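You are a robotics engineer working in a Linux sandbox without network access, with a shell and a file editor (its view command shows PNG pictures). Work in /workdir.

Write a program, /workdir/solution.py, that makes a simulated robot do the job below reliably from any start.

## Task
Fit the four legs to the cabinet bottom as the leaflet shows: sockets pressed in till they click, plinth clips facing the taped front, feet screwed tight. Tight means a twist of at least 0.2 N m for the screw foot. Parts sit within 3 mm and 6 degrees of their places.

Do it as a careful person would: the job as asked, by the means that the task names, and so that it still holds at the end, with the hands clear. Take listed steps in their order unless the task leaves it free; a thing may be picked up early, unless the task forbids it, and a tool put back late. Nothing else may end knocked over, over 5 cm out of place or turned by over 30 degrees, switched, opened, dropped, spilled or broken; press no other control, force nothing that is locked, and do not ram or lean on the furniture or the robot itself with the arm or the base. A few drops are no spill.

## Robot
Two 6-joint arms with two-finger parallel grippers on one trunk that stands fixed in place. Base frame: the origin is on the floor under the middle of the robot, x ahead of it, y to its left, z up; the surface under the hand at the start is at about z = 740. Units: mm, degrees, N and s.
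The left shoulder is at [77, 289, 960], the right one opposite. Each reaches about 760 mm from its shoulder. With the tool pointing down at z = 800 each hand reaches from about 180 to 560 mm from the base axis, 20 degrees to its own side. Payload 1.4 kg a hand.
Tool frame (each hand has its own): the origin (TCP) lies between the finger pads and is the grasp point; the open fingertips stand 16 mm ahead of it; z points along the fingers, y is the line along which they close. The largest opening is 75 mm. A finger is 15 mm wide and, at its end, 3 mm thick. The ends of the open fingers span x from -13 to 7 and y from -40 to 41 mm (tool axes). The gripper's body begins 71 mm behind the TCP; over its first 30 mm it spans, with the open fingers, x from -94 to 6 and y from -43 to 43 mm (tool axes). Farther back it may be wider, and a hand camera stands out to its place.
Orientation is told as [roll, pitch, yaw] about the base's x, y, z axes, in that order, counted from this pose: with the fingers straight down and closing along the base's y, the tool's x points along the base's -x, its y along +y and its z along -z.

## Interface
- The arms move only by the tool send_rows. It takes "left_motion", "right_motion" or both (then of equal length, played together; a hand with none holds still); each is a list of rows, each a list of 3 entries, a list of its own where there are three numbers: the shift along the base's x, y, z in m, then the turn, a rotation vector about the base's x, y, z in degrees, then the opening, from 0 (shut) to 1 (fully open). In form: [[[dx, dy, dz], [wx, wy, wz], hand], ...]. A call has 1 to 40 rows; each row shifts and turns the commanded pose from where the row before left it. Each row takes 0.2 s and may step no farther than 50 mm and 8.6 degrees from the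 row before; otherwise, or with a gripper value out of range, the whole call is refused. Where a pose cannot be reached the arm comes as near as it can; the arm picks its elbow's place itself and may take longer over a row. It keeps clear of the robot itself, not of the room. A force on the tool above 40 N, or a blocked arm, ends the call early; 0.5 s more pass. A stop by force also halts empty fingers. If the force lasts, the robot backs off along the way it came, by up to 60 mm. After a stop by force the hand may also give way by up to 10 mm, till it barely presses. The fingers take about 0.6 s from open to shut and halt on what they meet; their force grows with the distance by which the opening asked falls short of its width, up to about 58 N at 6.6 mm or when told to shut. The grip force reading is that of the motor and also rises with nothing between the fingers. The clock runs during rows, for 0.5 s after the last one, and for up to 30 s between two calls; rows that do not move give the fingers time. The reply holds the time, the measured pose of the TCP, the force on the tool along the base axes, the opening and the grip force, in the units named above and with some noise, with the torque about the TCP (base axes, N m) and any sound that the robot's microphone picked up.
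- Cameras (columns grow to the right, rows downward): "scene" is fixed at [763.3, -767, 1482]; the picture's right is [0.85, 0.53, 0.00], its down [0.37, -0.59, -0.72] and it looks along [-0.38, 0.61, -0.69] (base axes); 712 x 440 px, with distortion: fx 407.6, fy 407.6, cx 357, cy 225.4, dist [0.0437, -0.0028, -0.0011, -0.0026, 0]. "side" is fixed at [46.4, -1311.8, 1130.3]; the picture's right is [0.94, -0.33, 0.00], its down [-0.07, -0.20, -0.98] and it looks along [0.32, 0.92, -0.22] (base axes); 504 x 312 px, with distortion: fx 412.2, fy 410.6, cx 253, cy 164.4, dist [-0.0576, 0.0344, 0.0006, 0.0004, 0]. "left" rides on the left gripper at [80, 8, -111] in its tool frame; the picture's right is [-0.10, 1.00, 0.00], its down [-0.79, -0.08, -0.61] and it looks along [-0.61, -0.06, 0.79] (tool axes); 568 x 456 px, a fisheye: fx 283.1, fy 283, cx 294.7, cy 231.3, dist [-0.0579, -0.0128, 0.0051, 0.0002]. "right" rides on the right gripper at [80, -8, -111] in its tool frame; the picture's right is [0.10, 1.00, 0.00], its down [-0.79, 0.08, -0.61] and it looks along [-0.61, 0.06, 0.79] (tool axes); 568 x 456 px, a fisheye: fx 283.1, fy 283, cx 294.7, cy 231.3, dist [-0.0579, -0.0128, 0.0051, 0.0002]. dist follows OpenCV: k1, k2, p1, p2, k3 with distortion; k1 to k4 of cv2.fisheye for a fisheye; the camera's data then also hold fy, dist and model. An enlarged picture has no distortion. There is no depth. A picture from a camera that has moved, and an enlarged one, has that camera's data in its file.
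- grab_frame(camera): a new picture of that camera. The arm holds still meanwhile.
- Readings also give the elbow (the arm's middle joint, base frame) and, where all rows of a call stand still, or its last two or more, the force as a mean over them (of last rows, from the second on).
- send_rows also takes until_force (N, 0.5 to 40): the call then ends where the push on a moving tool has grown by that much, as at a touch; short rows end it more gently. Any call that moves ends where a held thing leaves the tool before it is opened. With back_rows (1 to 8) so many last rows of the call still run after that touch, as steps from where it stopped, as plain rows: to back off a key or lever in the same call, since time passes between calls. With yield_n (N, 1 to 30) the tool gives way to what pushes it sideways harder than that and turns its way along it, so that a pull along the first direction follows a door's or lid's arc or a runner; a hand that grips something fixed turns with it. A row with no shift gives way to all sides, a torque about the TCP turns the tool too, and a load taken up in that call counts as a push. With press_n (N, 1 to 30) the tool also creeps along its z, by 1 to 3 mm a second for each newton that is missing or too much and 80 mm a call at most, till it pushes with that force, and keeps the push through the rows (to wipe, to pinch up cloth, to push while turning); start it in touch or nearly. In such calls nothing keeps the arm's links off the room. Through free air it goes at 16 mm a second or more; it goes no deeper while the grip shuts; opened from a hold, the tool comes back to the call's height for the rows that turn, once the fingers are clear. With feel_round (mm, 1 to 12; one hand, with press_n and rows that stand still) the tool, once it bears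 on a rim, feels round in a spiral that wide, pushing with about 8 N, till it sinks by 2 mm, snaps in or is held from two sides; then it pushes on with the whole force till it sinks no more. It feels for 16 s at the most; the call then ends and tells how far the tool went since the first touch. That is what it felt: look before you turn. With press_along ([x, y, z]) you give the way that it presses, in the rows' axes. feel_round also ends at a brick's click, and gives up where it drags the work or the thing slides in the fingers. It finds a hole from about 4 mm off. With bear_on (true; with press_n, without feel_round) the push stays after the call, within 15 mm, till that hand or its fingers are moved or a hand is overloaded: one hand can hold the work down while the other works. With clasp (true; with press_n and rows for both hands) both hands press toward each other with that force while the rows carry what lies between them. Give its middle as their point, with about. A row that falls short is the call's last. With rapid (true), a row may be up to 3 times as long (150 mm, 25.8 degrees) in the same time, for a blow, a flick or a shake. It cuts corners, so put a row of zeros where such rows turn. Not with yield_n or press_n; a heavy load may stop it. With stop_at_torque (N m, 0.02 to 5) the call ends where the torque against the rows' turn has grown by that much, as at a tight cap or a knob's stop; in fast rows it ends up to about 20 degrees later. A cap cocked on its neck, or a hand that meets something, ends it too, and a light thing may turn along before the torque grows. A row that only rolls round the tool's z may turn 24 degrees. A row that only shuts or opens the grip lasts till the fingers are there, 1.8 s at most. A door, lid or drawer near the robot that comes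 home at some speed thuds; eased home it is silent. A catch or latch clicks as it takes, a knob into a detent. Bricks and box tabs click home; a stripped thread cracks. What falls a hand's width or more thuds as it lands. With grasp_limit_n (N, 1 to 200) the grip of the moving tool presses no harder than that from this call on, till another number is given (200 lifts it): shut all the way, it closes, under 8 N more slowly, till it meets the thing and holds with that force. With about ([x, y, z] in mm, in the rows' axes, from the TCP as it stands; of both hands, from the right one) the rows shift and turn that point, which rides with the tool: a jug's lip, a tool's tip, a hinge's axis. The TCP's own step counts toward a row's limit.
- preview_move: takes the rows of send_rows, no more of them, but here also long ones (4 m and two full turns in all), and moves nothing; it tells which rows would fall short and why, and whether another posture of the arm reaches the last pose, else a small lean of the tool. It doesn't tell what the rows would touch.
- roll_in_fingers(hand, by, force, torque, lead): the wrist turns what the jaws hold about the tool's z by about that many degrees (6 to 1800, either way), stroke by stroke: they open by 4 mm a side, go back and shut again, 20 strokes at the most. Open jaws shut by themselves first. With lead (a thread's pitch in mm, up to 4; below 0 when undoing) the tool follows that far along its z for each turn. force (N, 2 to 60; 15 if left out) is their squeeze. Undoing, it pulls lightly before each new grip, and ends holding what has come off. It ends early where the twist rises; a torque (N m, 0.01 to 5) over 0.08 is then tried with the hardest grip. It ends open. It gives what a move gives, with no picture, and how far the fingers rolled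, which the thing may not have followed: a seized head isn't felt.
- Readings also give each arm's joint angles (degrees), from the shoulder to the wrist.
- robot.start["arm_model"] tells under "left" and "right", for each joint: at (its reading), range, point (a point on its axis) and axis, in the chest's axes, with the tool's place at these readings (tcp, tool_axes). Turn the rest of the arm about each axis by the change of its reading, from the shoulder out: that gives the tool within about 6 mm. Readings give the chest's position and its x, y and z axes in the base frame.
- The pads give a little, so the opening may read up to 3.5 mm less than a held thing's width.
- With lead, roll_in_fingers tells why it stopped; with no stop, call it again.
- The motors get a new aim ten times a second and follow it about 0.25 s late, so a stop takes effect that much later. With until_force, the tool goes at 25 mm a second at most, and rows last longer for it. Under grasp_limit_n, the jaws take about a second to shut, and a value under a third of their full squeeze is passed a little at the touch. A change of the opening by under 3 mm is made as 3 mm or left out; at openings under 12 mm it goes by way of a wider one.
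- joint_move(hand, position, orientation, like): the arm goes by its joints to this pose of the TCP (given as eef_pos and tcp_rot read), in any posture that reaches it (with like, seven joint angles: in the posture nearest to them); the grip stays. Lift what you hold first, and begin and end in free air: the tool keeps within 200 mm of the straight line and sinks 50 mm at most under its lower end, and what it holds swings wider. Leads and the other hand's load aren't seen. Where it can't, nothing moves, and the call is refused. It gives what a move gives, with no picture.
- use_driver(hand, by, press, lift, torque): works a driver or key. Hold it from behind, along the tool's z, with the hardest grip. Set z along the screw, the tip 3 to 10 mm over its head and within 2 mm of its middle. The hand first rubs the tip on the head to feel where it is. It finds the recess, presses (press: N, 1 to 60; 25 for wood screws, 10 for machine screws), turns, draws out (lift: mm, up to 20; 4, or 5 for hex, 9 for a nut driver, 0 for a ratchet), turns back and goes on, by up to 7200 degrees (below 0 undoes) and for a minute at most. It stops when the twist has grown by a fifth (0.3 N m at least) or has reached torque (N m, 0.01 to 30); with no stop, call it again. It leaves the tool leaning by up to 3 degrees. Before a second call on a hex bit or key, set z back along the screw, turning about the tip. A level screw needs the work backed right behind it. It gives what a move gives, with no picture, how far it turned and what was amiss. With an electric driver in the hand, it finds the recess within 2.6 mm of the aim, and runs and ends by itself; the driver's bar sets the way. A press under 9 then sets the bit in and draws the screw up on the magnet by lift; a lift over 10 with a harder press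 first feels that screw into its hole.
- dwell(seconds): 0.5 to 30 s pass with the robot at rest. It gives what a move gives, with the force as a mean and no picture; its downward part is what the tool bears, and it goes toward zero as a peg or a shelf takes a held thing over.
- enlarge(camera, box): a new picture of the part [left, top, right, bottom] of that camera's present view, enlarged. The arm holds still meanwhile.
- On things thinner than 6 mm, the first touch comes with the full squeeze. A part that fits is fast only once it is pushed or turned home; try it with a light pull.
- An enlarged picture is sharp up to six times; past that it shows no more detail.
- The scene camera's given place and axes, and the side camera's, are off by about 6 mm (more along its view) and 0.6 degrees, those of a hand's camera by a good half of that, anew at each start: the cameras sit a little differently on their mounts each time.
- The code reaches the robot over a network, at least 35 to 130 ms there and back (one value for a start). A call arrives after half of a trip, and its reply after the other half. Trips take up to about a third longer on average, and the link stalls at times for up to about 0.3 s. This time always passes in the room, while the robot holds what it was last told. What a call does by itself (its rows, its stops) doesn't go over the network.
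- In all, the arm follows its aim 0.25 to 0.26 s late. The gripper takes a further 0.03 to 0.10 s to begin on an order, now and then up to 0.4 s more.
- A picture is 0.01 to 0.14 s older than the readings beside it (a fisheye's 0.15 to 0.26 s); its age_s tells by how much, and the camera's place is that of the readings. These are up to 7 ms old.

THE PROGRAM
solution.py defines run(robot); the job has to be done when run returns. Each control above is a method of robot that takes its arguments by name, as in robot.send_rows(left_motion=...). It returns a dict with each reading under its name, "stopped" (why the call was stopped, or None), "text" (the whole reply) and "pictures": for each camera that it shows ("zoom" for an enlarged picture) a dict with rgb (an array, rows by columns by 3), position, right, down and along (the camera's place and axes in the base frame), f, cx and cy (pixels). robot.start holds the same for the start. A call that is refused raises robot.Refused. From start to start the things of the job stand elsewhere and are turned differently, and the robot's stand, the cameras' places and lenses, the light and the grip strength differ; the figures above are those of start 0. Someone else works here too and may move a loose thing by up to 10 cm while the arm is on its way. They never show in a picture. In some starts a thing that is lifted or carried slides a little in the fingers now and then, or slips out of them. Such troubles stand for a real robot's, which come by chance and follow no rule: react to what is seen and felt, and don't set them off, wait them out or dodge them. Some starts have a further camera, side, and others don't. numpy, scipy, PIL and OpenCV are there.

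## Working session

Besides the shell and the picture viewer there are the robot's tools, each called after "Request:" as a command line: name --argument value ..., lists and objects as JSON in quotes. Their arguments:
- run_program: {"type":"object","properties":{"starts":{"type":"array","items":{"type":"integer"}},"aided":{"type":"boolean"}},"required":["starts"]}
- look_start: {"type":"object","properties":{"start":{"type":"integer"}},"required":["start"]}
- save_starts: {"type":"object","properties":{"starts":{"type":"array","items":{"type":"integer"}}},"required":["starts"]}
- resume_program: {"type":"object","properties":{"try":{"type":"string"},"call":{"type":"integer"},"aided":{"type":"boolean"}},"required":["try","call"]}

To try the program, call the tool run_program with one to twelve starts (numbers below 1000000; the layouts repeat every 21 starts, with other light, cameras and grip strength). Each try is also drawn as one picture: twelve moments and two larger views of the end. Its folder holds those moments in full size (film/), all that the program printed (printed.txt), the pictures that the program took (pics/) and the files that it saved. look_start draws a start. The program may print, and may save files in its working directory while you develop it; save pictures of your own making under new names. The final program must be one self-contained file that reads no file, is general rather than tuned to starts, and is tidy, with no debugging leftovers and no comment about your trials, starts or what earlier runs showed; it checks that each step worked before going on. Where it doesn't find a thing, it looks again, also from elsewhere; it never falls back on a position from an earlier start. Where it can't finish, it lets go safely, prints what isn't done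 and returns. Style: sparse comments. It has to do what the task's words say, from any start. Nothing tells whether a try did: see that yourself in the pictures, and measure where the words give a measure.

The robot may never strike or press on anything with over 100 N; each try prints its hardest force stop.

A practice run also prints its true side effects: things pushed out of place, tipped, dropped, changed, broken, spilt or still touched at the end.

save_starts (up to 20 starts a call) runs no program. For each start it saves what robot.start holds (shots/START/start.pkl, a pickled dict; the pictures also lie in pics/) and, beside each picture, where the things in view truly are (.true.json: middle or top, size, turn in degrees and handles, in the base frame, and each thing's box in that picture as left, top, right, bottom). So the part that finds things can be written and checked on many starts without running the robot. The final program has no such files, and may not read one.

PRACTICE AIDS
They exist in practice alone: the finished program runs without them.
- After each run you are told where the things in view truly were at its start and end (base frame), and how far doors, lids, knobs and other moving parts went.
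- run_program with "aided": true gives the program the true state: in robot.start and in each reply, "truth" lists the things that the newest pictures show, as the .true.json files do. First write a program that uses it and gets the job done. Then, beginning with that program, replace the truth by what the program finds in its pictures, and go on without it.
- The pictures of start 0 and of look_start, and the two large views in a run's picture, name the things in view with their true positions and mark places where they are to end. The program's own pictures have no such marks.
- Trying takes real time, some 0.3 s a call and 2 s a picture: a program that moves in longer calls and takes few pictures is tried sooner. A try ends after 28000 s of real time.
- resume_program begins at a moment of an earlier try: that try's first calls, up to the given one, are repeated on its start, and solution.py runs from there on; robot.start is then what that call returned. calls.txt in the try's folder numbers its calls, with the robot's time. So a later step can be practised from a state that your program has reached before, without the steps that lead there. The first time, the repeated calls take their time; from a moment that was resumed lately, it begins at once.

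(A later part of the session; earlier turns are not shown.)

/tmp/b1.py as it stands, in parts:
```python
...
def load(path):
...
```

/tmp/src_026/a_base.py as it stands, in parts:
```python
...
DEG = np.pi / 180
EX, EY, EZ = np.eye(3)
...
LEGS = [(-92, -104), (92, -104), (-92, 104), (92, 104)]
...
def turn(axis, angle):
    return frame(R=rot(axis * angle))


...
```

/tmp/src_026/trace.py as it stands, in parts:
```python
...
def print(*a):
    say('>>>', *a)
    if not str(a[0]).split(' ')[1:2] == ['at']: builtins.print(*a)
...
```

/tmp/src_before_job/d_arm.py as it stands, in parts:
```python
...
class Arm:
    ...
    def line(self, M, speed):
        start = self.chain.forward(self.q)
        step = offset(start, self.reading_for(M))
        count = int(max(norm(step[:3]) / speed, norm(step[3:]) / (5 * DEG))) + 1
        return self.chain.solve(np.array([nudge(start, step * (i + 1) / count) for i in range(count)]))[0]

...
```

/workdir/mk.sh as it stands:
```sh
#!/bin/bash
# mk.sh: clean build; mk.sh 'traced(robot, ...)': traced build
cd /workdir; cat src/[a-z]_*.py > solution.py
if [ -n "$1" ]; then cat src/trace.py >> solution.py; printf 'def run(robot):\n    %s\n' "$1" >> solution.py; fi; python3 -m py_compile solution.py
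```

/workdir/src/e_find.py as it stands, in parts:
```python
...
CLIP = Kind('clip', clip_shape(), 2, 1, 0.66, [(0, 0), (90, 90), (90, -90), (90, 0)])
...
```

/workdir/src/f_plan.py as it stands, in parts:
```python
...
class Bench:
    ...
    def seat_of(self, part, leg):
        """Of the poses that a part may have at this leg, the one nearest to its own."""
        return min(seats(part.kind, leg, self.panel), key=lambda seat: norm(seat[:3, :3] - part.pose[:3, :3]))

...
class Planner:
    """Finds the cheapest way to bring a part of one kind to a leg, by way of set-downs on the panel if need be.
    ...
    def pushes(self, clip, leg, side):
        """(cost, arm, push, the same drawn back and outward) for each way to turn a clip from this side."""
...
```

```bash
cd /workdir && cat > /tmp/pu.py <<'E'
import os; os.environ['OMP_NUM_THREADS']=os.environ['OPENBLAS_NUM_THREADS']='1'
__name__='x'; exec(open('/tmp/b1.py').read()); cv2.setNumThreads(1)
import functools
all_pushes=functools.cache(all_pushes)
for d in sorted(glob.glob('runs/02[56]_start*')):
    job=load(sorted(glob.glob(d+'/state*.pkl'))[-1]); B=job.bench; line=[]
    for leg in LEGS[:2]:
        clip=B.fitted[CLIP,leg]; seat=B.seat_of(clip,leg)
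        for ang in (-25,-8,8,25):
            clip.pose=seat@turn(EZ,ang*DEG)
            o=Planner(job.arms,B,CLIP).pushes(clip,leg,np.sign(ang))
            line.append('%3d/%4.1f'%(len(o),min([x[0] for x in o],default=99)))
        clip.pose=seat
    print(d[5:],*line,flush=True)
E
time timeout 550 python3 /tmp/pu.py
```

```text
025_start45  95/ 4.3 164/ 4.1 148/ 4.7  49/ 5.8 109/ 5.7 251/ 4.1 336/ 3.4 232/ 3.6
025_start46  62/ 4.3 118/ 4.1  80/ 5.0   9/ 7.8  68/ 5.3 178/ 5.0 264/ 3.4 183/ 3.6
025_start47 157/ 4.2 273/ 4.1 276/ 3.7 139/ 4.5 417/ 4.9 613/ 4.7 616/ 3.5 462/ 3.8
025_start48 150/ 3.7 238/ 3.7 192/ 4.0  67/ 5.1 110/ 5.3 250/ 3.9 323/ 3.6 226/ 3.7
025_start49 515/ 3.8 687/ 3.7 639/ 4.0 439/ 4.8 422/ 4.8 621/ 4.2 647/ 3.6 481/ 3.8
025_start51  28/ 7.6  34/ 7.7   1/11.4   1/11.2   1/12.5   1/12.5   3/13.6   1/13.3
025_start52  67/ 4.3 100/ 4.1  16/ 6.4   2/ 6.8   9/ 6.7  49/ 5.3 134/ 3.6  95/ 3.7
025_start55 386/ 3.7 504/ 3.5 512/ 4.8 360/ 4.8 458/ 5.0 600/ 4.4 809/ 3.6 571/ 4.8
025_start56  58/ 7.3  78/ 6.2  25/ 9.5  10/ 9.6  16/ 9.6  34/ 9.6  98/ 4.8  73/ 7.5
025_start57 393/ 4.2 546/ 4.2 482/ 4.0 270/ 4.9 405/ 4.8 587/ 4.0 602/ 3.5 457/ 3.8
025_start59 471/ 3.8 630/ 3.5 608/ 4.1 414/ 4.8 452/ 4.8 654/ 4.0 722/ 3.8 538/ 3.9
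025_start60 539/ 3.9 717/ 3.7 673/ 4.3 464/ 5.0 403/ 4.7 604/ 3.6 623/ 3.5 464/ 3.6
026_start42  67/ 9.6 134/ 7.3 209/ 4.9 121/ 4.9 247/ 4.7 365/ 3.9 405/ 3.8 281/ 4.5
026_start43 178/ 3.7 286/ 3.6 214/ 4.1  79/ 5.3  36/ 5.3 127/ 4.1 190/ 3.8 124/ 3.7
026_start44  27/10.3  71/ 9.3 132/ 5.1  67/ 5.0 194/ 5.7 296/ 4.1 457/ 3.7 370/ 4.4
026_start50 287/ 4.8 410/ 3.9 329/ 4.2 204/ 5.9  87/ 4.9 156/ 4.9  90/ 9.2  44/10.1
026_start53 309/ 3.6 411/ 3.4 434/ 4.5 251/ 4.8 247/ 5.0 404/ 4.2 478/ 4.2 318/ 4.6
026_start54 212/ 4.5 331/ 4.1 321/ 4.1 180/ 5.0 268/ 5.1 437/ 5.1 415/ 3.5 304/ 3.7
026_start58 186/ 4.4 299/ 4.1 287/ 4.0 148/ 5.0 244/ 5.5 434/ 4.2 440/ 3.6 317/ 3.8
026_start61 121/ 7.3 213/ 5.7 283/ 4.4 185/ 5.0 181/ 4.2 289/ 3.6 272/ 4.2 150/ 5.6
026_start66  99/ 4.3 178/ 4.1 150/ 5.0  48/ 5.1 107/ 5.6 254/ 4.7 343/ 3.4 244/ 3.6
026_start67  81/ 4.3 150/ 4.1  97/ 5.0  20/ 6.5  96/ 5.3 240/ 3.2 276/ 3.4 189/ 3.6
026_start77  56/ 7.3  74/ 6.2  26/ 9.5   6/ 9.6  17/ 9.3  43/ 9.7 109/ 4.7  82/ 6.1
026_start80 466/ 3.8 626/ 3.5 606/ 4.1 407/ 4.7 454/ 4.8 659/ 4.1 726/ 3.9 541/ 3.9
real	0m30.343s
user	0m30.002s
sys	0m0.312s
```

```bash
cd /workdir && (timeout 280 python3 tools/fake.py 0 > /tmp/f0.txt 2>&1 & timeout 280 python3 tools/fake.py 19 > /tmp/f19.txt 2>&1; wait); tail -n 5 /tmp/f0.txt /tmp/f19.txt; grep -c . /tmp/f0.txt; (timeout 280 python3 tools/fake.py 7 > /tmp/f7.txt 2>&1 & timeout 280 python3 tools/fake.py 14 > /tmp/f14.txt 2>&1; wait); tail -n 5 /tmp/f7.txt /tmp/f14.txt
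```

```text
==> /tmp/f0.txt <==
BAD foot (-92, -104) [ -92. -104.   82.] -76.18829945653555 2.4835827295362605
BAD foot (92, 104) [ 92. 104.  82.] -135.01728155172842 1.0345224326608178
BAD foot (-92, 104) [-92. 104.  82.] -60.36753155004677 1.3220211451389468
BAD foot (92, -104) [  92. -104.   82.] -62.61232761211604 0.9885187318796658
END 0 sim 1175 calls 440 pics 107 cpu 144

==> /tmp/f19.txt <==
  !! t1085 hand hits clip [532.1 145.6 799.4]
All four legs are fitted.
BAD foot (-92, -104) [ -92. -104.   82.] -52.720891238948454 3.2168410983833464
BAD foot (-92, 104) [-92. 104.  82.] -8.475350173901617 1.409902814906725
END 19 sim 1127 calls 416 pics 105 cpu 125
9
==> /tmp/f7.txt <==
All four legs are fitted.
BAD foot (-92, -104) [ -92. -104.   82.] -167.1515554289955 1.688151057398177
BAD foot (92, 104) [ 92. 104.  82.] -155.87414419071996 3.737806661775298
BAD foot (-92, 104) [-92. 104.  82.] -165.3616822565596 6.754248862206387
END 7 sim 1218 calls 465 pics 103 cpu 167

==> /tmp/f14.txt <==
  !! t1047 hand hits clip [520.7 145.7 802.3]
All four legs are fitted.
BAD foot (-92, -104) [ -92. -104.   82.] -62.49187931758529 1.7606652896072585
BAD foot (92, -104) [  92. -104.   82.] -13.350335401124475 0.9240783145773888
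END 14 sim 1107 calls 416 pics 98 cpu 154
```

```bash
cd /workdir && ./mk.sh 'traced(robot)' && rm -rf /tmp/src_029 && cp -r src /tmp/src_029
```

```text
(no output)
```

Request:
run_program --starts '[20,62,63,64,65,68,70,71,73,76,78,82]'

```text
start 20: the program ran to its end; ended at 1364 s after 605 calls; force stops 0; side effects: none; picture: runs/029_start20/film.png
truly, at the start (base frame, mm): bottom panel middle [468.0, -2.0, 749.0], turned 4.0 degrees; leg tube middle [315.0, -294.0, 797.0], turned 52.0 degrees; leg tube middle [277.0, -214.0, 788.0], turned 164.0 degrees; leg tube middle [622.0, -343.0, 788.0], turned 26.0 degrees; leg tube middle [634.0, -280.0, 788.0], turned 37.0 degrees; plinth clip middle [335.0, 367.0, 759.0], turned 128.0 degrees; plinth clip middle [345.0, 285.0, 759.0], turned -94.0 degrees; leg socket middle [580.0, 383.0, 767.0], turned 42.0 degrees; leg socket middle [529.0, 286.0, 770.0], turned -42.0 degrees; leg socket middle [446.0, 373.0, 770.0], turned -94.0 degrees; leg socket middle [439.0, 278.0, 770.0], turned -94.0 degrees; screw foot middle [341.0, -360.0, 771.0], turned 0.0 degrees; screw foot middle [436.0, -464.0, 764.0], turned -177.0 degrees; screw foot middle [433.0, -354.0, 771.0], turned 23.0 degrees; screw foot middle [534.0, -391.0, 771.0], turned -90.0 degrees; leg board middle [435.0, -310.0, 749.0], turned -90.0 degrees
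truly, at the end (base frame, mm): bottom panel middle [463.0, 1.0, 749.0], turned 2.0 degrees; leg tube middle [559.0, -99.0, 810.0], turned 5.0 degrees; leg tube middle [551.0, 109.0, 810.0], turned -117.0 degrees; leg tube middle [375.0, -106.0, 810.0], turned 0.0 degrees; leg tube middle [368.0, 102.0, 810.0], turned 122.0 degrees; plinth clip middle [559.0, -104.0, 796.0], turned 4.0 degrees; plinth clip middle [376.0, -111.0, 795.0], turned 5.0 degrees; leg socket middle [559.0, -99.0, 767.0], turned 2.0 degrees; leg socket middle [367.0, 102.0, 767.0], turned 2.0 degrees; leg socket middle [551.0, 109.0, 767.0], turned -178.0 degrees; leg socket middle [375.0, -106.0, 767.0], turned -178.0 degrees; screw foot middle [375.0, -106.0, 862.0], turned 100.0 degrees; screw foot middle [551.0, 109.0, 862.0], turned -12.0 degrees; screw foot middle [559.0, -99.0, 862.0], turned 40.0 degrees; screw foot middle [630.0, -108.0, 762.0], turned -170.0 degrees; socket board middle [450.0, 313.0, 750.0], turned -94.0 degrees
Giving up: the foot at (-92, 104) could not be fitted.
Not done: foot at (-92, 104)

start 62: the program ran to its end; ended at 1412 s after 602 calls; force stops 0; side effects: none; picture: runs/029_start62/film.png
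truly, at the start (base frame, mm): bottom panel middle [468.0, -2.0, 749.0], turned 4.0 degrees; leg tube middle [315.0, -294.0, 797.0], turned 52.0 degrees; leg tube middle [277.0, -214.0, 788.0], turned 164.0 degrees; leg tube middle [622.0, -343.0, 788.0], turned 26.0 degrees; leg tube middle [634.0, -280.0, 788.0], turned 37.0 degrees; plinth clip middle [335.0, 367.0, 759.0], turned 128.0 degrees; plinth clip middle [345.0, 285.0, 759.0], turned -94.0 degrees; leg socket middle [580.0, 383.0, 767.0], turned 42.0 degrees; leg socket middle [529.0, 286.0, 770.0], turned -42.0 degrees; leg socket middle [446.0, 373.0, 770.0], turned -94.0 degrees; leg socket middle [439.0, 278.0, 770.0], turned -94.0 degrees; screw foot middle [341.0, -360.0, 771.0], turned 0.0 degrees; screw foot middle [436.0, -464.0, 764.0], turned -177.0 degrees; screw foot middle [433.0, -354.0, 771.0], turned 23.0 degrees; screw foot middle [534.0, -391.0, 771.0], turned -90.0 degrees; socket board middle [450.0, 313.0, 750.0], turned -94.0 degrees
truly, at the end (base frame, mm): bottom panel middle [468.0, -2.0, 749.0], turned 4.0 degrees; leg tube middle [567.0, -99.0, 810.0], turned 5.0 degrees; leg tube middle [553.0, 108.0, 810.0], turned -116.0 degrees; leg tube middle [383.0, -112.0, 810.0], turned 2.0 degrees; leg tube middle [370.0, 96.0, 810.0], turned 124.0 degrees; plinth clip middle [568.0, -104.0, 796.0], turned 6.0 degrees; plinth clip middle [383.0, -118.0, 795.0], turned 3.0 degrees; leg socket middle [567.0, -99.0, 767.0], turned 4.0 degrees; leg socket middle [370.0, 96.0, 767.0], turned 4.0 degrees; leg socket middle [553.0, 108.0, 767.0], turned -176.0 degrees; leg socket middle [383.0, -112.0, 767.0], turned -176.0 degrees; screw foot middle [370.0, 97.0, 862.0], turned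 10.0 degrees; screw foot middle [553.0, 108.0, 862.0], turned -22.0 degrees; screw foot middle [383.0, -112.0, 862.0], turned 73.0 degrees; screw foot middle [567.0, -98.0, 863.0], turned -50.0 degrees; socket board middle [450.0, 313.0, 750.0], turned -94.0 degrees
All four legs are fitted.

start 63: the program ran to its end; ended at 1288 s after 532 calls; force stops 0; side effects: none; picture: runs/029_start63/film.png
truly, at the start (base frame, mm): bottom panel middle [453.0, 1.0, 749.0], turned 175.0 degrees; leg tube middle [432.0, -347.0, 797.0], turned -41.0 degrees; leg tube middle [278.0, -217.0, 788.0], turned -80.0 degrees; leg tube middle [639.0, -334.0, 756.0], turned -91.0 degrees; leg tube middle [651.0, -264.0, 756.0], turned 79.0 degrees; plinth clip middle [359.0, 352.0, 759.0], turned -81.0 degrees; plinth clip middle [373.0, 258.0, 759.0], turned -81.0 degrees; leg socket middle [549.0, 382.0, 770.0], turned -81.0 degrees; leg socket middle [564.0, 288.0, 770.0], turned -81.0 degrees; leg socket middle [452.0, 367.0, 770.0], turned -81.0 degrees; leg socket middle [461.0, 257.0, 770.0], turned 50.0 degrees; screw foot middle [306.0, -317.0, 771.0], turned 141.0 degrees; screw foot middle [391.0, -449.0, 764.0], turned -176.0 degrees; screw foot middle [504.0, -322.0, 771.0], turned 105.0 degrees; screw foot middle [526.0, -501.0, 762.0], turned -140.0 degrees; socket board middle [469.0, 309.0, 750.0], turned -81.0 degrees
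truly, at the end (base frame, mm): bottom panel middle [454.0, 0.0, 749.0], turned 175.0 degrees; leg tube middle [537.0, -111.0, 810.0], turned -62.0 degrees; leg tube middle [554.0, 97.0, 810.0], turned -4.0 degrees; leg tube middle [371.0, 111.0, 810.0], turned -64.0 degrees; leg tube middle [354.0, -96.0, 810.0], turned -4.0 degrees; plinth clip middle [371.0, 118.0, 795.0], turned 177.0 degrees; plinth clip middle [554.0, 102.0, 796.0], turned 178.0 degrees; leg socket middle [537.0, -111.0, 767.0], turned 175.0 degrees; leg socket middle [353.0, -96.0, 767.0], turned 175.0 degrees; leg socket middle [371.0, 112.0, 767.0], turned 175.0 degrees; leg socket middle [554.0, 96.0, 767.0], turned -5.0 degrees; screw foot middle [354.0, -96.0, 862.0], turned -100.0 degrees; screw foot middle [554.0, 97.0, 862.0], turned -18.0 degrees; screw foot middle [537.0, -111.0, 862.0], turned 164.0 degrees; screw foot middle [371.0, 111.0, 862.0], turned -61.0 degrees; leg board middle [435.0, -310.0, 749.0], turned -90.0 degrees
All four legs are fitted.

start 64: the program ran to its end; ended at 1293 s after 524 calls; force stops 0; side effects: none; picture: runs/029_start64/film.png
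truly, at the start (base frame, mm): bottom panel middle [462.0, -30.0, 749.0], turned -94.0 degrees; leg tube middle [276.0, -282.0, 788.0], turned 48.0 degrees; leg tube middle [281.0, -219.0, 788.0], turned 178.0 degrees; leg tube middle [546.0, -361.0, 797.0], turned -121.0 degrees; leg tube middle [626.0, -314.0, 788.0], turned 137.0 degrees; plinth clip middle [360.0, 391.0, 759.0], turned -106.0 degrees; plinth clip middle [334.0, 299.0, 759.0], turned -106.0 degrees; leg socket middle [546.0, 339.0, 770.0], turned -106.0 degrees; leg socket middle [539.0, 243.0, 770.0], turned 64.0 degrees; leg socket middle [447.0, 356.0, 770.0], turned -24.0 degrees; leg socket middle [426.0, 274.0, 770.0], turned -106.0 degrees; screw foot middle [365.0, -306.0, 771.0], turned -178.0 degrees; screw foot middle [501.0, -517.0, 762.0], turned 82.0 degrees; screw foot middle [468.0, -325.0, 771.0], turned -90.0 degrees; screw foot middle [392.0, -468.0, 764.0], turned 166.0 degrees; leg board middle [435.0, -310.0, 749.0], turned -90.0 degrees
truly, at the end (base frame, mm): bottom panel middle [462.0, -30.0, 749.0], turned -95.0 degrees; leg tube middle [365.0, 69.0, 810.0], turned 24.0 degrees; leg tube middle [573.0, 53.0, 810.0], turned -153.0 degrees; leg tube middle [559.0, -130.0, 810.0], turned -92.0 degrees; leg tube middle [351.0, -114.0, 810.0], turned -156.0 degrees; plinth clip middle [360.0, 70.0, 795.0], turned -95.0 degrees; plinth clip middle [344.0, -113.0, 796.0], turned -95.0 degrees; leg socket middle [351.0, -114.0, 767.0], turned -95.0 degrees; leg socket middle [573.0, 53.0, 767.0], turned 85.0 degrees; leg socket middle [558.0, -130.0, 767.0], turned -95.0 degrees; leg socket middle [365.0, 69.0, 767.0], turned -95.0 degrees; screw foot middle [351.0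, -114.0, 862.0], turned -108.0 degrees; screw foot middle [559.0, -130.0, 863.0], turned 137.0 degrees; screw foot middle [365.0, 69.0, 862.0], turned 11.0 degrees; screw foot middle [573.0, 53.0, 862.0], turned -49.0 degrees; leg board middle [435.0, -310.0, 749.0], turned -90.0 degrees
All four legs are fitted.

start 65: the program ran to its end; ended at 1233 s after 532 calls; force stops 0; side effects: none; picture: runs/029_start65/film.png
truly, at the start (base frame, mm): bottom panel middle [511.0, 45.0, 749.0], turned 173.0 degrees; leg tube middle [455.0, -265.0, 797.0], turned -65.0 degrees; leg tube middle [453.0, -195.0, 797.0], turned -90.0 degrees; leg tube middle [517.0, -195.0, 797.0], turned -90.0 degrees; leg tube middle [682.0, -250.0, 788.0], turned -10.0 degrees; plinth clip middle [401.0, 430.0, 759.0], turned -97.0 degrees; plinth clip middle [388.0, 336.0, 759.0], turned -97.0 degrees; leg socket middle [592.0, 405.0, 770.0], turned -97.0 degrees; leg socket middle [579.0, 311.0, 770.0], turned -97.0 degrees; leg socket middle [494.0, 418.0, 770.0], turned -97.0 degrees; leg socket middle [471.0, 315.0, 770.0], turned -35.0 degrees; screw foot middle [386.0, -275.0, 771.0], turned -90.0 degrees; screw foot middle [470.0, -425.0, 762.0], turned 37.0 degrees; screw foot middle [518.0, -275.0, 771.0], turned -90.0 degrees; screw foot middle [579.0, -430.0, 762.0], turned -60.0 degrees; socket board middle [495.0, 357.0, 750.0], turned -97.0 degrees
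truly, at the end (base frame, mm): bottom panel middle [510.0, 46.0, 749.0], turned 173.0 degrees; leg tube middle [432.0, 161.0, 810.0], turned -8.0 degrees; leg tube middle [614.0, 138.0, 810.0], turned -68.0 degrees; leg tube middle [588.0, -68.0, 810.0], turned -125.0 degrees; leg tube middle [406.0, -45.0, 810.0], turned 53.0 degrees; plinth clip middle [615.0, 143.0, 796.0], turned 174.0 degrees; plinth clip middle [432.0, 166.0, 795.0], turned 174.0 degrees; leg socket middle [405.0, -45.0, 767.0], turned 173.0 degrees; leg socket middle [588.0, -69.0, 767.0], turned 173.0 degrees; leg socket middle [614.0, 137.0, 767.0], turned 173.0 degrees; leg socket middle [432.0, 161.0, 767.0], turned -7.0 degrees; screw foot middle [614.0, 138.0, 862.0], turned -19.0 degrees; screw foot middle [432.0, 161.0, 862.0], turned 87.0 degrees; screw foot middle [588.0, -68.0, 862.0], turned -34.0 degrees; screw foot middle [406.0, -45.0, 862.0], turned 9.0 degrees; socket board middle [495.0, 357.0, 750.0], turned -97.0 degrees
All four legs are fitted.

start 68: the program ran to its end; ended at 1336 s after 559 calls; force stops 0; side effects: none; picture: runs/029_start68/film.png
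truly, at the start (base frame, mm): bottom panel middle [495.0, 54.0, 749.0], turned -74.0 degrees; leg tube middle [389.0, -195.0, 797.0], turned -90.0 degrees; leg tube middle [330.0, -220.0, 788.0], turned 85.0 degrees; leg tube middle [437.0, -265.0, 797.0], turned -70.0 degrees; leg tube middle [679.0, -199.0, 788.0], turned -135.0 degrees; plinth clip middle [385.0, 415.0, 759.0], turned -83.0 degrees; plinth clip middle [397.0, 321.0, 759.0], turned -83.0 degrees; leg socket middle [576.0, 439.0, 770.0], turned -83.0 degrees; leg socket middle [588.0, 345.0, 770.0], turned -83.0 degrees; leg socket middle [479.0, 427.0, 770.0], turned -83.0 degrees; leg socket middle [491.0, 333.0, 770.0], turned -83.0 degrees; screw foot middle [362.0, -300.0, 771.0], turned 140.0 degrees; screw foot middle [462.0, -449.0, 762.0], turned 92.0 degrees; screw foot middle [518.0, -275.0, 771.0], turned -90.0 degrees; screw foot middle [524.0, -403.0, 764.0], turned -24.0 degrees; leg board middle [485.0, -260.0, 749.0], turned -90.0 degrees
truly, at the end (base frame, mm): bottom panel middle [492.0, 52.0, 749.0], turned -74.0 degrees; leg tube middle [567.0, 170.0, 810.0], turned -72.0 degrees; leg tube middle [617.0, -8.0, 810.0], turned 108.0 degrees; leg tube middle [417.0, -65.0, 810.0], turned -11.0 degrees; leg tube middle [366.0, 112.0, 810.0], turned -73.0 degrees; plinth clip middle [412.0, -67.0, 796.0], turned -73.0 degrees; plinth clip middle [361.0, 112.0, 796.0], turned -76.0 degrees; leg socket middle [367.0, 112.0, 767.0], turned 106.0 degrees; leg socket middle [417.0, -65.0, 767.0], turned -74.0 degrees; leg socket middle [567.0, 169.0, 767.0], turned -74.0 degrees; leg socket middle [617.0, -8.0, 767.0], turned -74.0 degrees; screw foot middle [567.0, 170.0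, 862.0], turned -154.0 degrees; screw foot middle [417.0, -65.0, 862.0], turned 145.0 degrees; screw foot middle [617.0, -8.0, 862.0], turned -20.0 degrees; screw foot middle [366.0, 113.0, 863.0], turned 120.0 degrees; socket board middle [494.0, 368.0, 750.0], turned -83.0 degrees
All four legs are fitted.

start 70: the program ran to its end; ended at 1451 s after 616 calls; force stops 0; side effects: none; picture: runs/029_start70/film.png
truly, at the start (base frame, mm): bottom panel middle [539.0, 3.0, 749.0], turned -87.0 degrees; leg tube middle [389.0, -245.0, 797.0], turned -90.0 degrees; leg tube middle [453.0, -321.0, 797.0], turned -165.0 degrees; leg tube middle [327.0, -241.0, 788.0], turned -107.0 degrees; leg tube middle [701.0, -247.0, 756.0], turned 89.0 degrees; plinth clip middle [426.0, 360.0, 759.0], turned -85.0 degrees; plinth clip middle [434.0, 266.0, 759.0], turned -85.0 degrees; leg socket middle [618.0, 378.0, 770.0], turned -85.0 degrees; leg socket middle [626.0, 283.0, 770.0], turned -85.0 degrees; leg socket middle [505.0, 382.0, 770.0], turned 136.0 degrees; leg socket middle [529.0, 274.0, 770.0], turned -85.0 degrees; screw foot middle [351.0, -389.0, 771.0], turned -49.0 degrees; screw foot middle [489.0, -405.0, 771.0], turned -179.0 degrees; screw foot middle [518.0, -325.0, 771.0], turned -90.0 degrees; screw foot middle [518.0, -518.0, 762.0], turned -169.0 degrees; leg board middle [485.0, -310.0, 749.0], turned -90.0 degrees
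truly, at the end (base frame, mm): bottom panel middle [538.0, 2.0, 749.0], turned -87.0 degrees; leg tube middle [438.0, -94.0, 810.0], turned -88.0 degrees; leg tube middle [646.0, -85.0, 810.0], turned -147.0 degrees; leg tube middle [637.0, 99.0, 810.0], turned -89.0 degrees; leg tube middle [430.0, 90.0, 810.0], turned 30.0 degrees; plinth clip middle [423.0, 90.0, 795.0], turned -88.0 degrees; plinth clip middle [432.0, -94.0, 796.0], turned -87.0 degrees; leg socket middle [438.0, -94.0, 767.0], turned -87.0 degrees; leg socket middle [430.0, 90.0, 767.0], turned -87.0 degrees; leg socket middle [646.0, -85.0, 767.0], turned -87.0 degrees; leg socket middle [637.0, 99.0, 767.0], turned -87.0 degrees; screw foot middle [438.0, -94.0, 862.0], turned -68.0 degrees; screw foot middle [637.0, 99.0, 862.0], turned -118.0 degrees; screw foot middle [430.0, 90.0, 862.0], turned -38.0 degrees; screw foot middle [646.0, -85.0, 862.0], turned -111.0 degrees; leg board middle [485.0, -310.0, 749.0], turned -90.0 degrees
All four legs are fitted.

start 71: the program ran to its end; ended at 1363 s after 559 calls; force stops 0; side effects: none; picture: runs/029_start71/film.png
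truly, at the start (base frame, mm): bottom panel middle [490.0, 49.0, 749.0], turned 8.0 degrees; leg tube middle [389.0, -195.0, 797.0], turned -90.0 degrees; leg tube middle [453.0, -195.0, 797.0], turned -90.0 degrees; leg tube middle [642.0, -273.0, 788.0], turned -174.0 degrees; leg tube middle [581.0, -195.0, 797.0], turned -90.0 degrees; plinth clip middle [377.0, 412.0, 759.0], turned -82.0 degrees; plinth clip middle [390.0, 318.0, 759.0], turned -82.0 degrees; leg socket middle [568.0, 438.0, 770.0], turned -82.0 degrees; leg socket middle [581.0, 344.0, 770.0], turned -82.0 degrees; leg socket middle [471.0, 425.0, 770.0], turned -82.0 degrees; leg socket middle [484.0, 330.0, 770.0], turned -82.0 degrees; screw foot middle [361.0, -311.0, 771.0], turned -157.0 degrees; screw foot middle [472.0, -405.0, 764.0], turned -153.0 degrees; screw foot middle [518.0, -275.0, 771.0], turned -90.0 degrees; screw foot middle [593.0, -355.0, 771.0], turned 21.0 degrees; socket board middle [487.0, 366.0, 750.0], turned -82.0 degrees
truly, at the end (base frame, mm): bottom panel middle [490.0, 49.0, 749.0], turned 8.0 degrees; leg tube middle [566.0, 165.0, 810.0], turned -52.0 degrees; leg tube middle [413.0, -66.0, 810.0], turned -111.0 degrees; leg tube middle [385.0, 140.0, 810.0], turned -112.0 degrees; leg tube middle [595.0, -41.0, 810.0], turned -109.0 degrees; plinth clip middle [414.0, -71.0, 795.0], turned 7.0 degrees; plinth clip middle [596.0, -46.0, 796.0], turned 5.0 degrees; leg socket middle [384.0, 140.0, 767.0], turned -172.0 degrees; leg socket middle [413.0, -66.0, 767.0], turned -172.0 degrees; leg socket middle [595.0, -41.0, 767.0], turned -172.0 degrees; leg socket middle [567.0, 165.0, 767.0], turned -172.0 degrees; screw foot middle [566.0,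 165.0, 862.0], turned -91.0 degrees; screw foot middle [595.0, -41.0, 862.0], turned 36.0 degrees; screw foot middle [413.0, -66.0, 862.0], turned -20.0 degrees; screw foot middle [385.0, 139.0, 862.0], turned 97.0 degrees; socket board middle [487.0, 366.0, 750.0], turned -82.0 degrees
All four legs are fitted.

start 73: the program ran to its end; ended at 1312 s after 529 calls; force stops 0; side effects: none; picture: runs/029_start73/film.png
truly, at the start (base frame, mm): bottom panel middle [433.0, -17.0, 749.0], turned -84.0 degrees; leg tube middle [276.0, -225.0, 788.0], turned -112.0 degrees; leg tube middle [402.0, -293.0, 797.0], turned 100.0 degrees; leg tube middle [630.0, -363.0, 788.0], turned 35.0 degrees; leg tube middle [639.0, -258.0, 756.0], turned 90.0 degrees; plinth clip middle [337.0, 361.0, 759.0], turned -85.0 degrees; plinth clip middle [345.0, 266.0, 759.0], turned -85.0 degrees; leg socket middle [529.0, 377.0, 770.0], turned -85.0 degrees; leg socket middle [537.0, 282.0, 770.0], turned -85.0 degrees; leg socket middle [432.0, 369.0, 770.0], turned -85.0 degrees; leg socket middle [439.0, 274.0, 770.0], turned -85.0 degrees; screw foot middle [336.0, -325.0, 771.0], turned -90.0 degrees; screw foot middle [392.0, -450.0, 762.0], turned 169.0 degrees; screw foot middle [468.0, -325.0, 771.0], turned -90.0 degrees; screw foot middle [530.0, -428.0, 771.0], turned -82.0 degrees; socket board middle [444.0, 310.0, 750.0], turned -85.0 degrees
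truly, at the end (base frame, mm): bottom panel middle [432.0, -17.0, 749.0], turned -84.0 degrees; leg tube middle [527.0, 85.0, 810.0], turned -86.0 degrees; leg tube middle [545.0, -98.0, 810.0], turned 154.0 degrees; leg tube middle [337.0, -118.0, 810.0], turned 154.0 degrees; leg tube middle [319.0, 65.0, 810.0], turned 35.0 degrees; plinth clip middle [314.0, 65.0, 796.0], turned -85.0 degrees; plinth clip middle [331.0, -119.0, 796.0], turned -83.0 degrees; leg socket middle [320.0, 65.0, 767.0], turned -85.0 degrees; leg socket middle [337.0, -118.0, 767.0], turned -84.0 degrees; leg socket middle [527.0, 85.0, 767.0], turned -84.0 degrees; leg socket middle [545.0, -98.0, 767.0], turned -84.0 degrees; screw foot middle [318.0, 65.0, 862.0], turned -60.0 degrees; screw foot middle [527.0, 85.0, 862.0], turned -159.0 degrees; screw foot middle [337.0, -118.0, 862.0], turned -38.0 degrees; screw foot middle [545.0, -98.0, 862.0], turned -34.0 degrees; leg board middle [435.0, -310.0, 749.0], turned -90.0 degrees
All four legs are fitted.

start 76: the program ran to its end; ended at 1416 s after 600 calls; force stops 0; side effects: none; picture: runs/029_start76/film.png
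truly, at the start (base frame, mm): bottom panel middle [535.0, 52.0, 749.0], turned -104.0 degrees; leg tube middle [389.0, -195.0, 797.0], turned -90.0 degrees; leg tube middle [535.0, -311.0, 797.0], turned -97.0 degrees; leg tube middle [484.0, -252.0, 797.0], turned 9.0 degrees; leg tube middle [678.0, -206.0, 788.0], turned -136.0 degrees; plinth clip middle [387.0, 405.0, 759.0], turned -85.0 degrees; plinth clip middle [395.0, 311.0, 759.0], turned -85.0 degrees; leg socket middle [579.0, 423.0, 770.0], turned -85.0 degrees; leg socket middle [587.0, 328.0, 770.0], turned -85.0 degrees; leg socket middle [481.0, 414.0, 770.0], turned -85.0 degrees; leg socket middle [490.0, 319.0, 770.0], turned -85.0 degrees; screw foot middle [386.0, -275.0, 771.0], turned -90.0 degrees; screw foot middle [452.0, -341.0, 771.0], turned -90.0 degrees; screw foot middle [646.0, -312.0, 764.0], turned -121.0 degrees; screw foot middle [561.0, -468.0, 762.0], turned -88.0 degrees; socket board middle [494.0, 355.0, 750.0], turned -85.0 degrees
truly, at the end (base frame, mm): bottom panel middle [534.0, 52.0, 749.0], turned -104.0 degrees; leg tube middle [656.0, 116.0, 810.0], turned -45.0 degrees; leg tube middle [612.0, -62.0, 810.0], turned -101.0 degrees; leg tube middle [454.0, 166.0, 810.0], turned 16.0 degrees; leg tube middle [410.0, -12.0, 810.0], turned -104.0 degrees; plinth clip middle [449.0, 167.0, 796.0], turned -105.0 degrees; plinth clip middle [405.0, -10.0, 796.0], turned -105.0 degrees; leg socket middle [612.0, -63.0, 767.0], turned -104.0 degrees; leg socket middle [656.0, 116.0, 767.0], turned -104.0 degrees; leg socket middle [455.0, 166.0, 767.0], turned -104.0 degrees; leg socket middle [410.0, -13.0, 767.0], turned -104.0 degrees; screw foot middle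 [656.0, 116.0, 862.0], turned -21.0 degrees; screw foot middle [454.0, 166.0, 862.0], turned -19.0 degrees; screw foot middle [410.0, -12.0, 862.0], turned -164.0 degrees; screw foot middle [612.0, -62.0, 862.0], turned -31.0 degrees; socket board middle [494.0, 355.0, 750.0], turned -85.0 degrees
All four legs are fitted.

start 78: the program ran to its end; ended at 1434 s after 598 calls; force stops 0; side effects: none; picture: runs/029_start78/film.png
truly, at the start (base frame, mm): bottom panel middle [521.0, -3.0, 749.0], turned -82.0 degrees; leg tube middle [389.0, -245.0, 797.0], turned -90.0 degrees; leg tube middle [453.0, -245.0, 797.0], turned -90.0 degrees; leg tube middle [517.0, -245.0, 797.0], turned -90.0 degrees; leg tube middle [682.0, -231.0, 756.0], turned -93.0 degrees; plinth clip middle [410.0, 350.0, 759.0], turned -82.0 degrees; plinth clip middle [423.0, 256.0, 759.0], turned -82.0 degrees; leg socket middle [601.0, 377.0, 770.0], turned -82.0 degrees; leg socket middle [610.0, 270.0, 770.0], turned 52.0 degrees; leg socket middle [504.0, 364.0, 770.0], turned -82.0 degrees; leg socket middle [517.0, 270.0, 770.0], turned -82.0 degrees; screw foot middle [363.0, -318.0, 771.0], turned 61.0 degrees; screw foot middle [452.0, -391.0, 771.0], turned -90.0 degrees; screw foot middle [561.0, -345.0, 771.0], turned 112.0 degrees; screw foot middle [587.0, -478.0, 762.0], turned 123.0 degrees; socket board middle [520.0, 305.0, 750.0], turned -82.0 degrees
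truly, at the end (base frame, mm): bottom panel middle [520.0, -3.0, 749.0], turned -82.0 degrees; leg tube middle [635.0, -80.0, 810.0], turned -142.0 degrees; leg tube middle [611.0, 102.0, 810.0], turned -24.0 degrees; leg tube middle [429.0, -108.0, 810.0], turned -83.0 degrees; leg tube middle [404.0, 75.0, 810.0], turned -144.0 degrees; plinth clip middle [399.0, 74.0, 796.0], turned -82.0 degrees; plinth clip middle [424.0, -108.0, 796.0], turned -84.0 degrees; leg socket middle [429.0, -108.0, 767.0], turned -82.0 degrees; leg socket middle [405.0, 74.0, 767.0], turned -82.0 degrees; leg socket middle [611.0, 102.0, 767.0], turned -82.0 degrees; leg socket middle [635.0, -80.0, 767.0], turned -82.0 degrees; screw foot middle [611.0, 102.0, 862.0], turned 105.0 degrees; screw foot middle [429.0, -108.0, 862.0], turned -45.0 degrees; screw foot middle [404.0, 75.0, 862.0], turned 177.0 degrees; screw foot middle [635.0, -80.0, 862.0], turned 161.0 degrees; leg board middle [485.0, -310.0, 749.0], turned -90.0 degrees
All four legs are fitted.

start 82: the program ran to its end; ended at 1268 s after 519 calls; force stops 0; side effects: none; picture: runs/029_start82/film.png
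truly, at the start (base frame, mm): bottom panel middle [421.0, -10.0, 749.0], turned -178.0 degrees; leg tube middle [227.0, -237.0, 788.0], turned -117.0 degrees; leg tube middle [353.0, -245.0, 797.0], turned -90.0 degrees; leg tube middle [227.0, -293.0, 788.0], turned -177.0 degrees; leg tube middle [582.0, -245.0, 756.0], turned -95.0 degrees; plinth clip middle [308.0, 370.0, 759.0], turned -97.0 degrees; plinth clip middle [297.0, 275.0, 759.0], turned -97.0 degrees; leg socket middle [500.0, 346.0, 770.0], turned -97.0 degrees; leg socket middle [488.0, 252.0, 770.0], turned -97.0 degrees; leg socket middle [402.0, 358.0, 770.0], turned -97.0 degrees; leg socket middle [391.0, 264.0, 770.0], turned -97.0 degrees; screw foot middle [264.0, -383.0, 771.0], turned -37.0 degrees; screw foot middle [352.0, -391.0, 771.0], turned -90.0 degrees; screw foot middle [418.0, -325.0, 771.0], turned -90.0 degrees; screw foot middle [451.0, -456.0, 764.0], turned 178.0 degrees; leg board middle [385.0, -310.0, 749.0], turned -90.0 degrees
truly, at the end (base frame, mm): bottom panel middle [421.0, -11.0, 749.0], turned -178.0 degrees; leg tube middle [510.0, 97.0, 810.0], turned 1.0 degrees; leg tube middle [516.0, -111.0, 810.0], turned -117.0 degrees; leg tube middle [332.0, -117.0, 810.0], turned -119.0 degrees; leg tube middle [326.0, 91.0, 810.0], turned 122.0 degrees; plinth clip middle [510.0, 102.0, 795.0], turned -178.0 degrees; plinth clip middle [326.0, 97.0, 796.0], turned -177.0 degrees; leg socket middle [516.0, -111.0, 767.0], turned -178.0 degrees; leg socket middle [333.0, -117.0, 767.0], turned -178.0 degrees; leg socket middle [510.0, 97.0, 767.0], turned -178.0 degrees; leg socket middle [326.0, 91.0, 767.0], turned -178.0 degrees; screw foot middle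 [326.0, 91.0, 862.0], turned 121.0 degrees; screw foot middle [332.0, -117.0, 862.0], turned 20.0 degrees; screw foot middle [516.0, -111.0, 862.0], turned -4.0 degrees; screw foot middle [510.0, 97.0, 862.0], turned -27.0 degrees; socket board middle [403.0, 298.0, 750.0], turned -97.0 degrees
All four legs are fitted.
```

```bash
cd /workdir; for d in runs/029_start*; do echo $d; grep '>>>' $d/dev.txt; done; awk '/== foot \(-92, 104\)/{p=1} p' runs/029_start20/dev.txt | cut -c1-230 | head -120
```

```text
runs/029_start20
  89  182 >>> socket at (92, -104): it does not go in.
  96  199 >>> socket at (92, -104): it does not go in.
 290  568 >>> foot at (92, -104): it is not on its leg.
 382  814 >>> foot at (92, 104): it lies differently in the fingers.
 401  846 >>> foot at (92, 104): the foot does not turn with the fingers.
 520 1199 >>> foot at (-92, 104): none can be reached.
 534 1224 >>> foot at (-92, 104): none can be reached.
 548 1250 >>> foot at (-92, 104): none can be reached.
 562 1278 >>> foot at (-92, 104): none can be reached.
 576 1305 >>> foot at (-92, 104): none can be reached.
 590 1331 >>> foot at (-92, 104): none can be reached.
 604 1359 >>> foot at (-92, 104): none can be reached.
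 604 1359 >>> Giving up: the foot at (-92, 104) could not be fitted.
 605 1364 >>> Not done: foot at (-92, 104)
runs/029_start62
  87  181 >>> socket at (92, -104): it does not go in.
 413  938 >>> foot at (-92, -104): it is not where it was.
 602 1412 >>> All four legs are fitted.
runs/029_start63
 532 1288 >>> All four legs are fitted.
runs/029_start64
 524 1293 >>> All four legs are fitted.
runs/029_start65
 532 1233 >>> All four legs are fitted.
runs/029_start68
 559 1336 >>> All four legs are fitted.
runs/029_start70
 231  454 >>> tube at (-92, -104): it has to be taken anew.
 616 1451 >>> All four legs are fitted.
runs/029_start71
 210  411 >>> clip at (92, -104): it is not where it was.
 559 1363 >>> All four legs are fitted.
runs/029_start73
 529 1312 >>> All four legs are fitted.
runs/029_start76
 600 1416 >>> All four legs are fitted.
runs/029_start78
 598 1434 >>> All four legs are fitted.
runs/029_start82
 146  292 >>> tube at (-92, 104): it lies differently in the fingers.
 250  491 >>> clip at (92, -104): it lies differently in the fingers.
 519 1268 >>> All four legs are fitted.
 520 1199 == foot (-92, 104) real 3731
 520 1199 >>> foot at (-92, 104): none can be reached.
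 534 1224 survey (0, 15) f(618 -101 l178)
 534 1224 >>> foot at (-92, 104): none can be reached.
 548 1250 survey (0, 15) f(618 -101 l179)
 548 1250 >>> foot at (-92, 104): none can be reached.
 562 1278 survey (0, 15) f(618 -101 l178)
 562 1278 >>> foot at (-92, 104): none can be reached.
 576 1305 survey (0, 15) f(618 -101 l179)
 576 1305 >>> foot at (-92, 104): none can be reached.
 590 1331 survey (0, 15) f(618 -102 l179)
 590 1331 >>> foot at (-92, 104): none can be reached.
 604 1359 survey (0, 15) f(618 -101 l179)
 604 1359 >>> foot at (-92, 104): none can be reached.
 604 1359 >>> Giving up: the foot at (-92, 104) could not be fitted.
 605 1364 >>> Not done: foot at (-92, 104)
 605 1364 END real 4034
```

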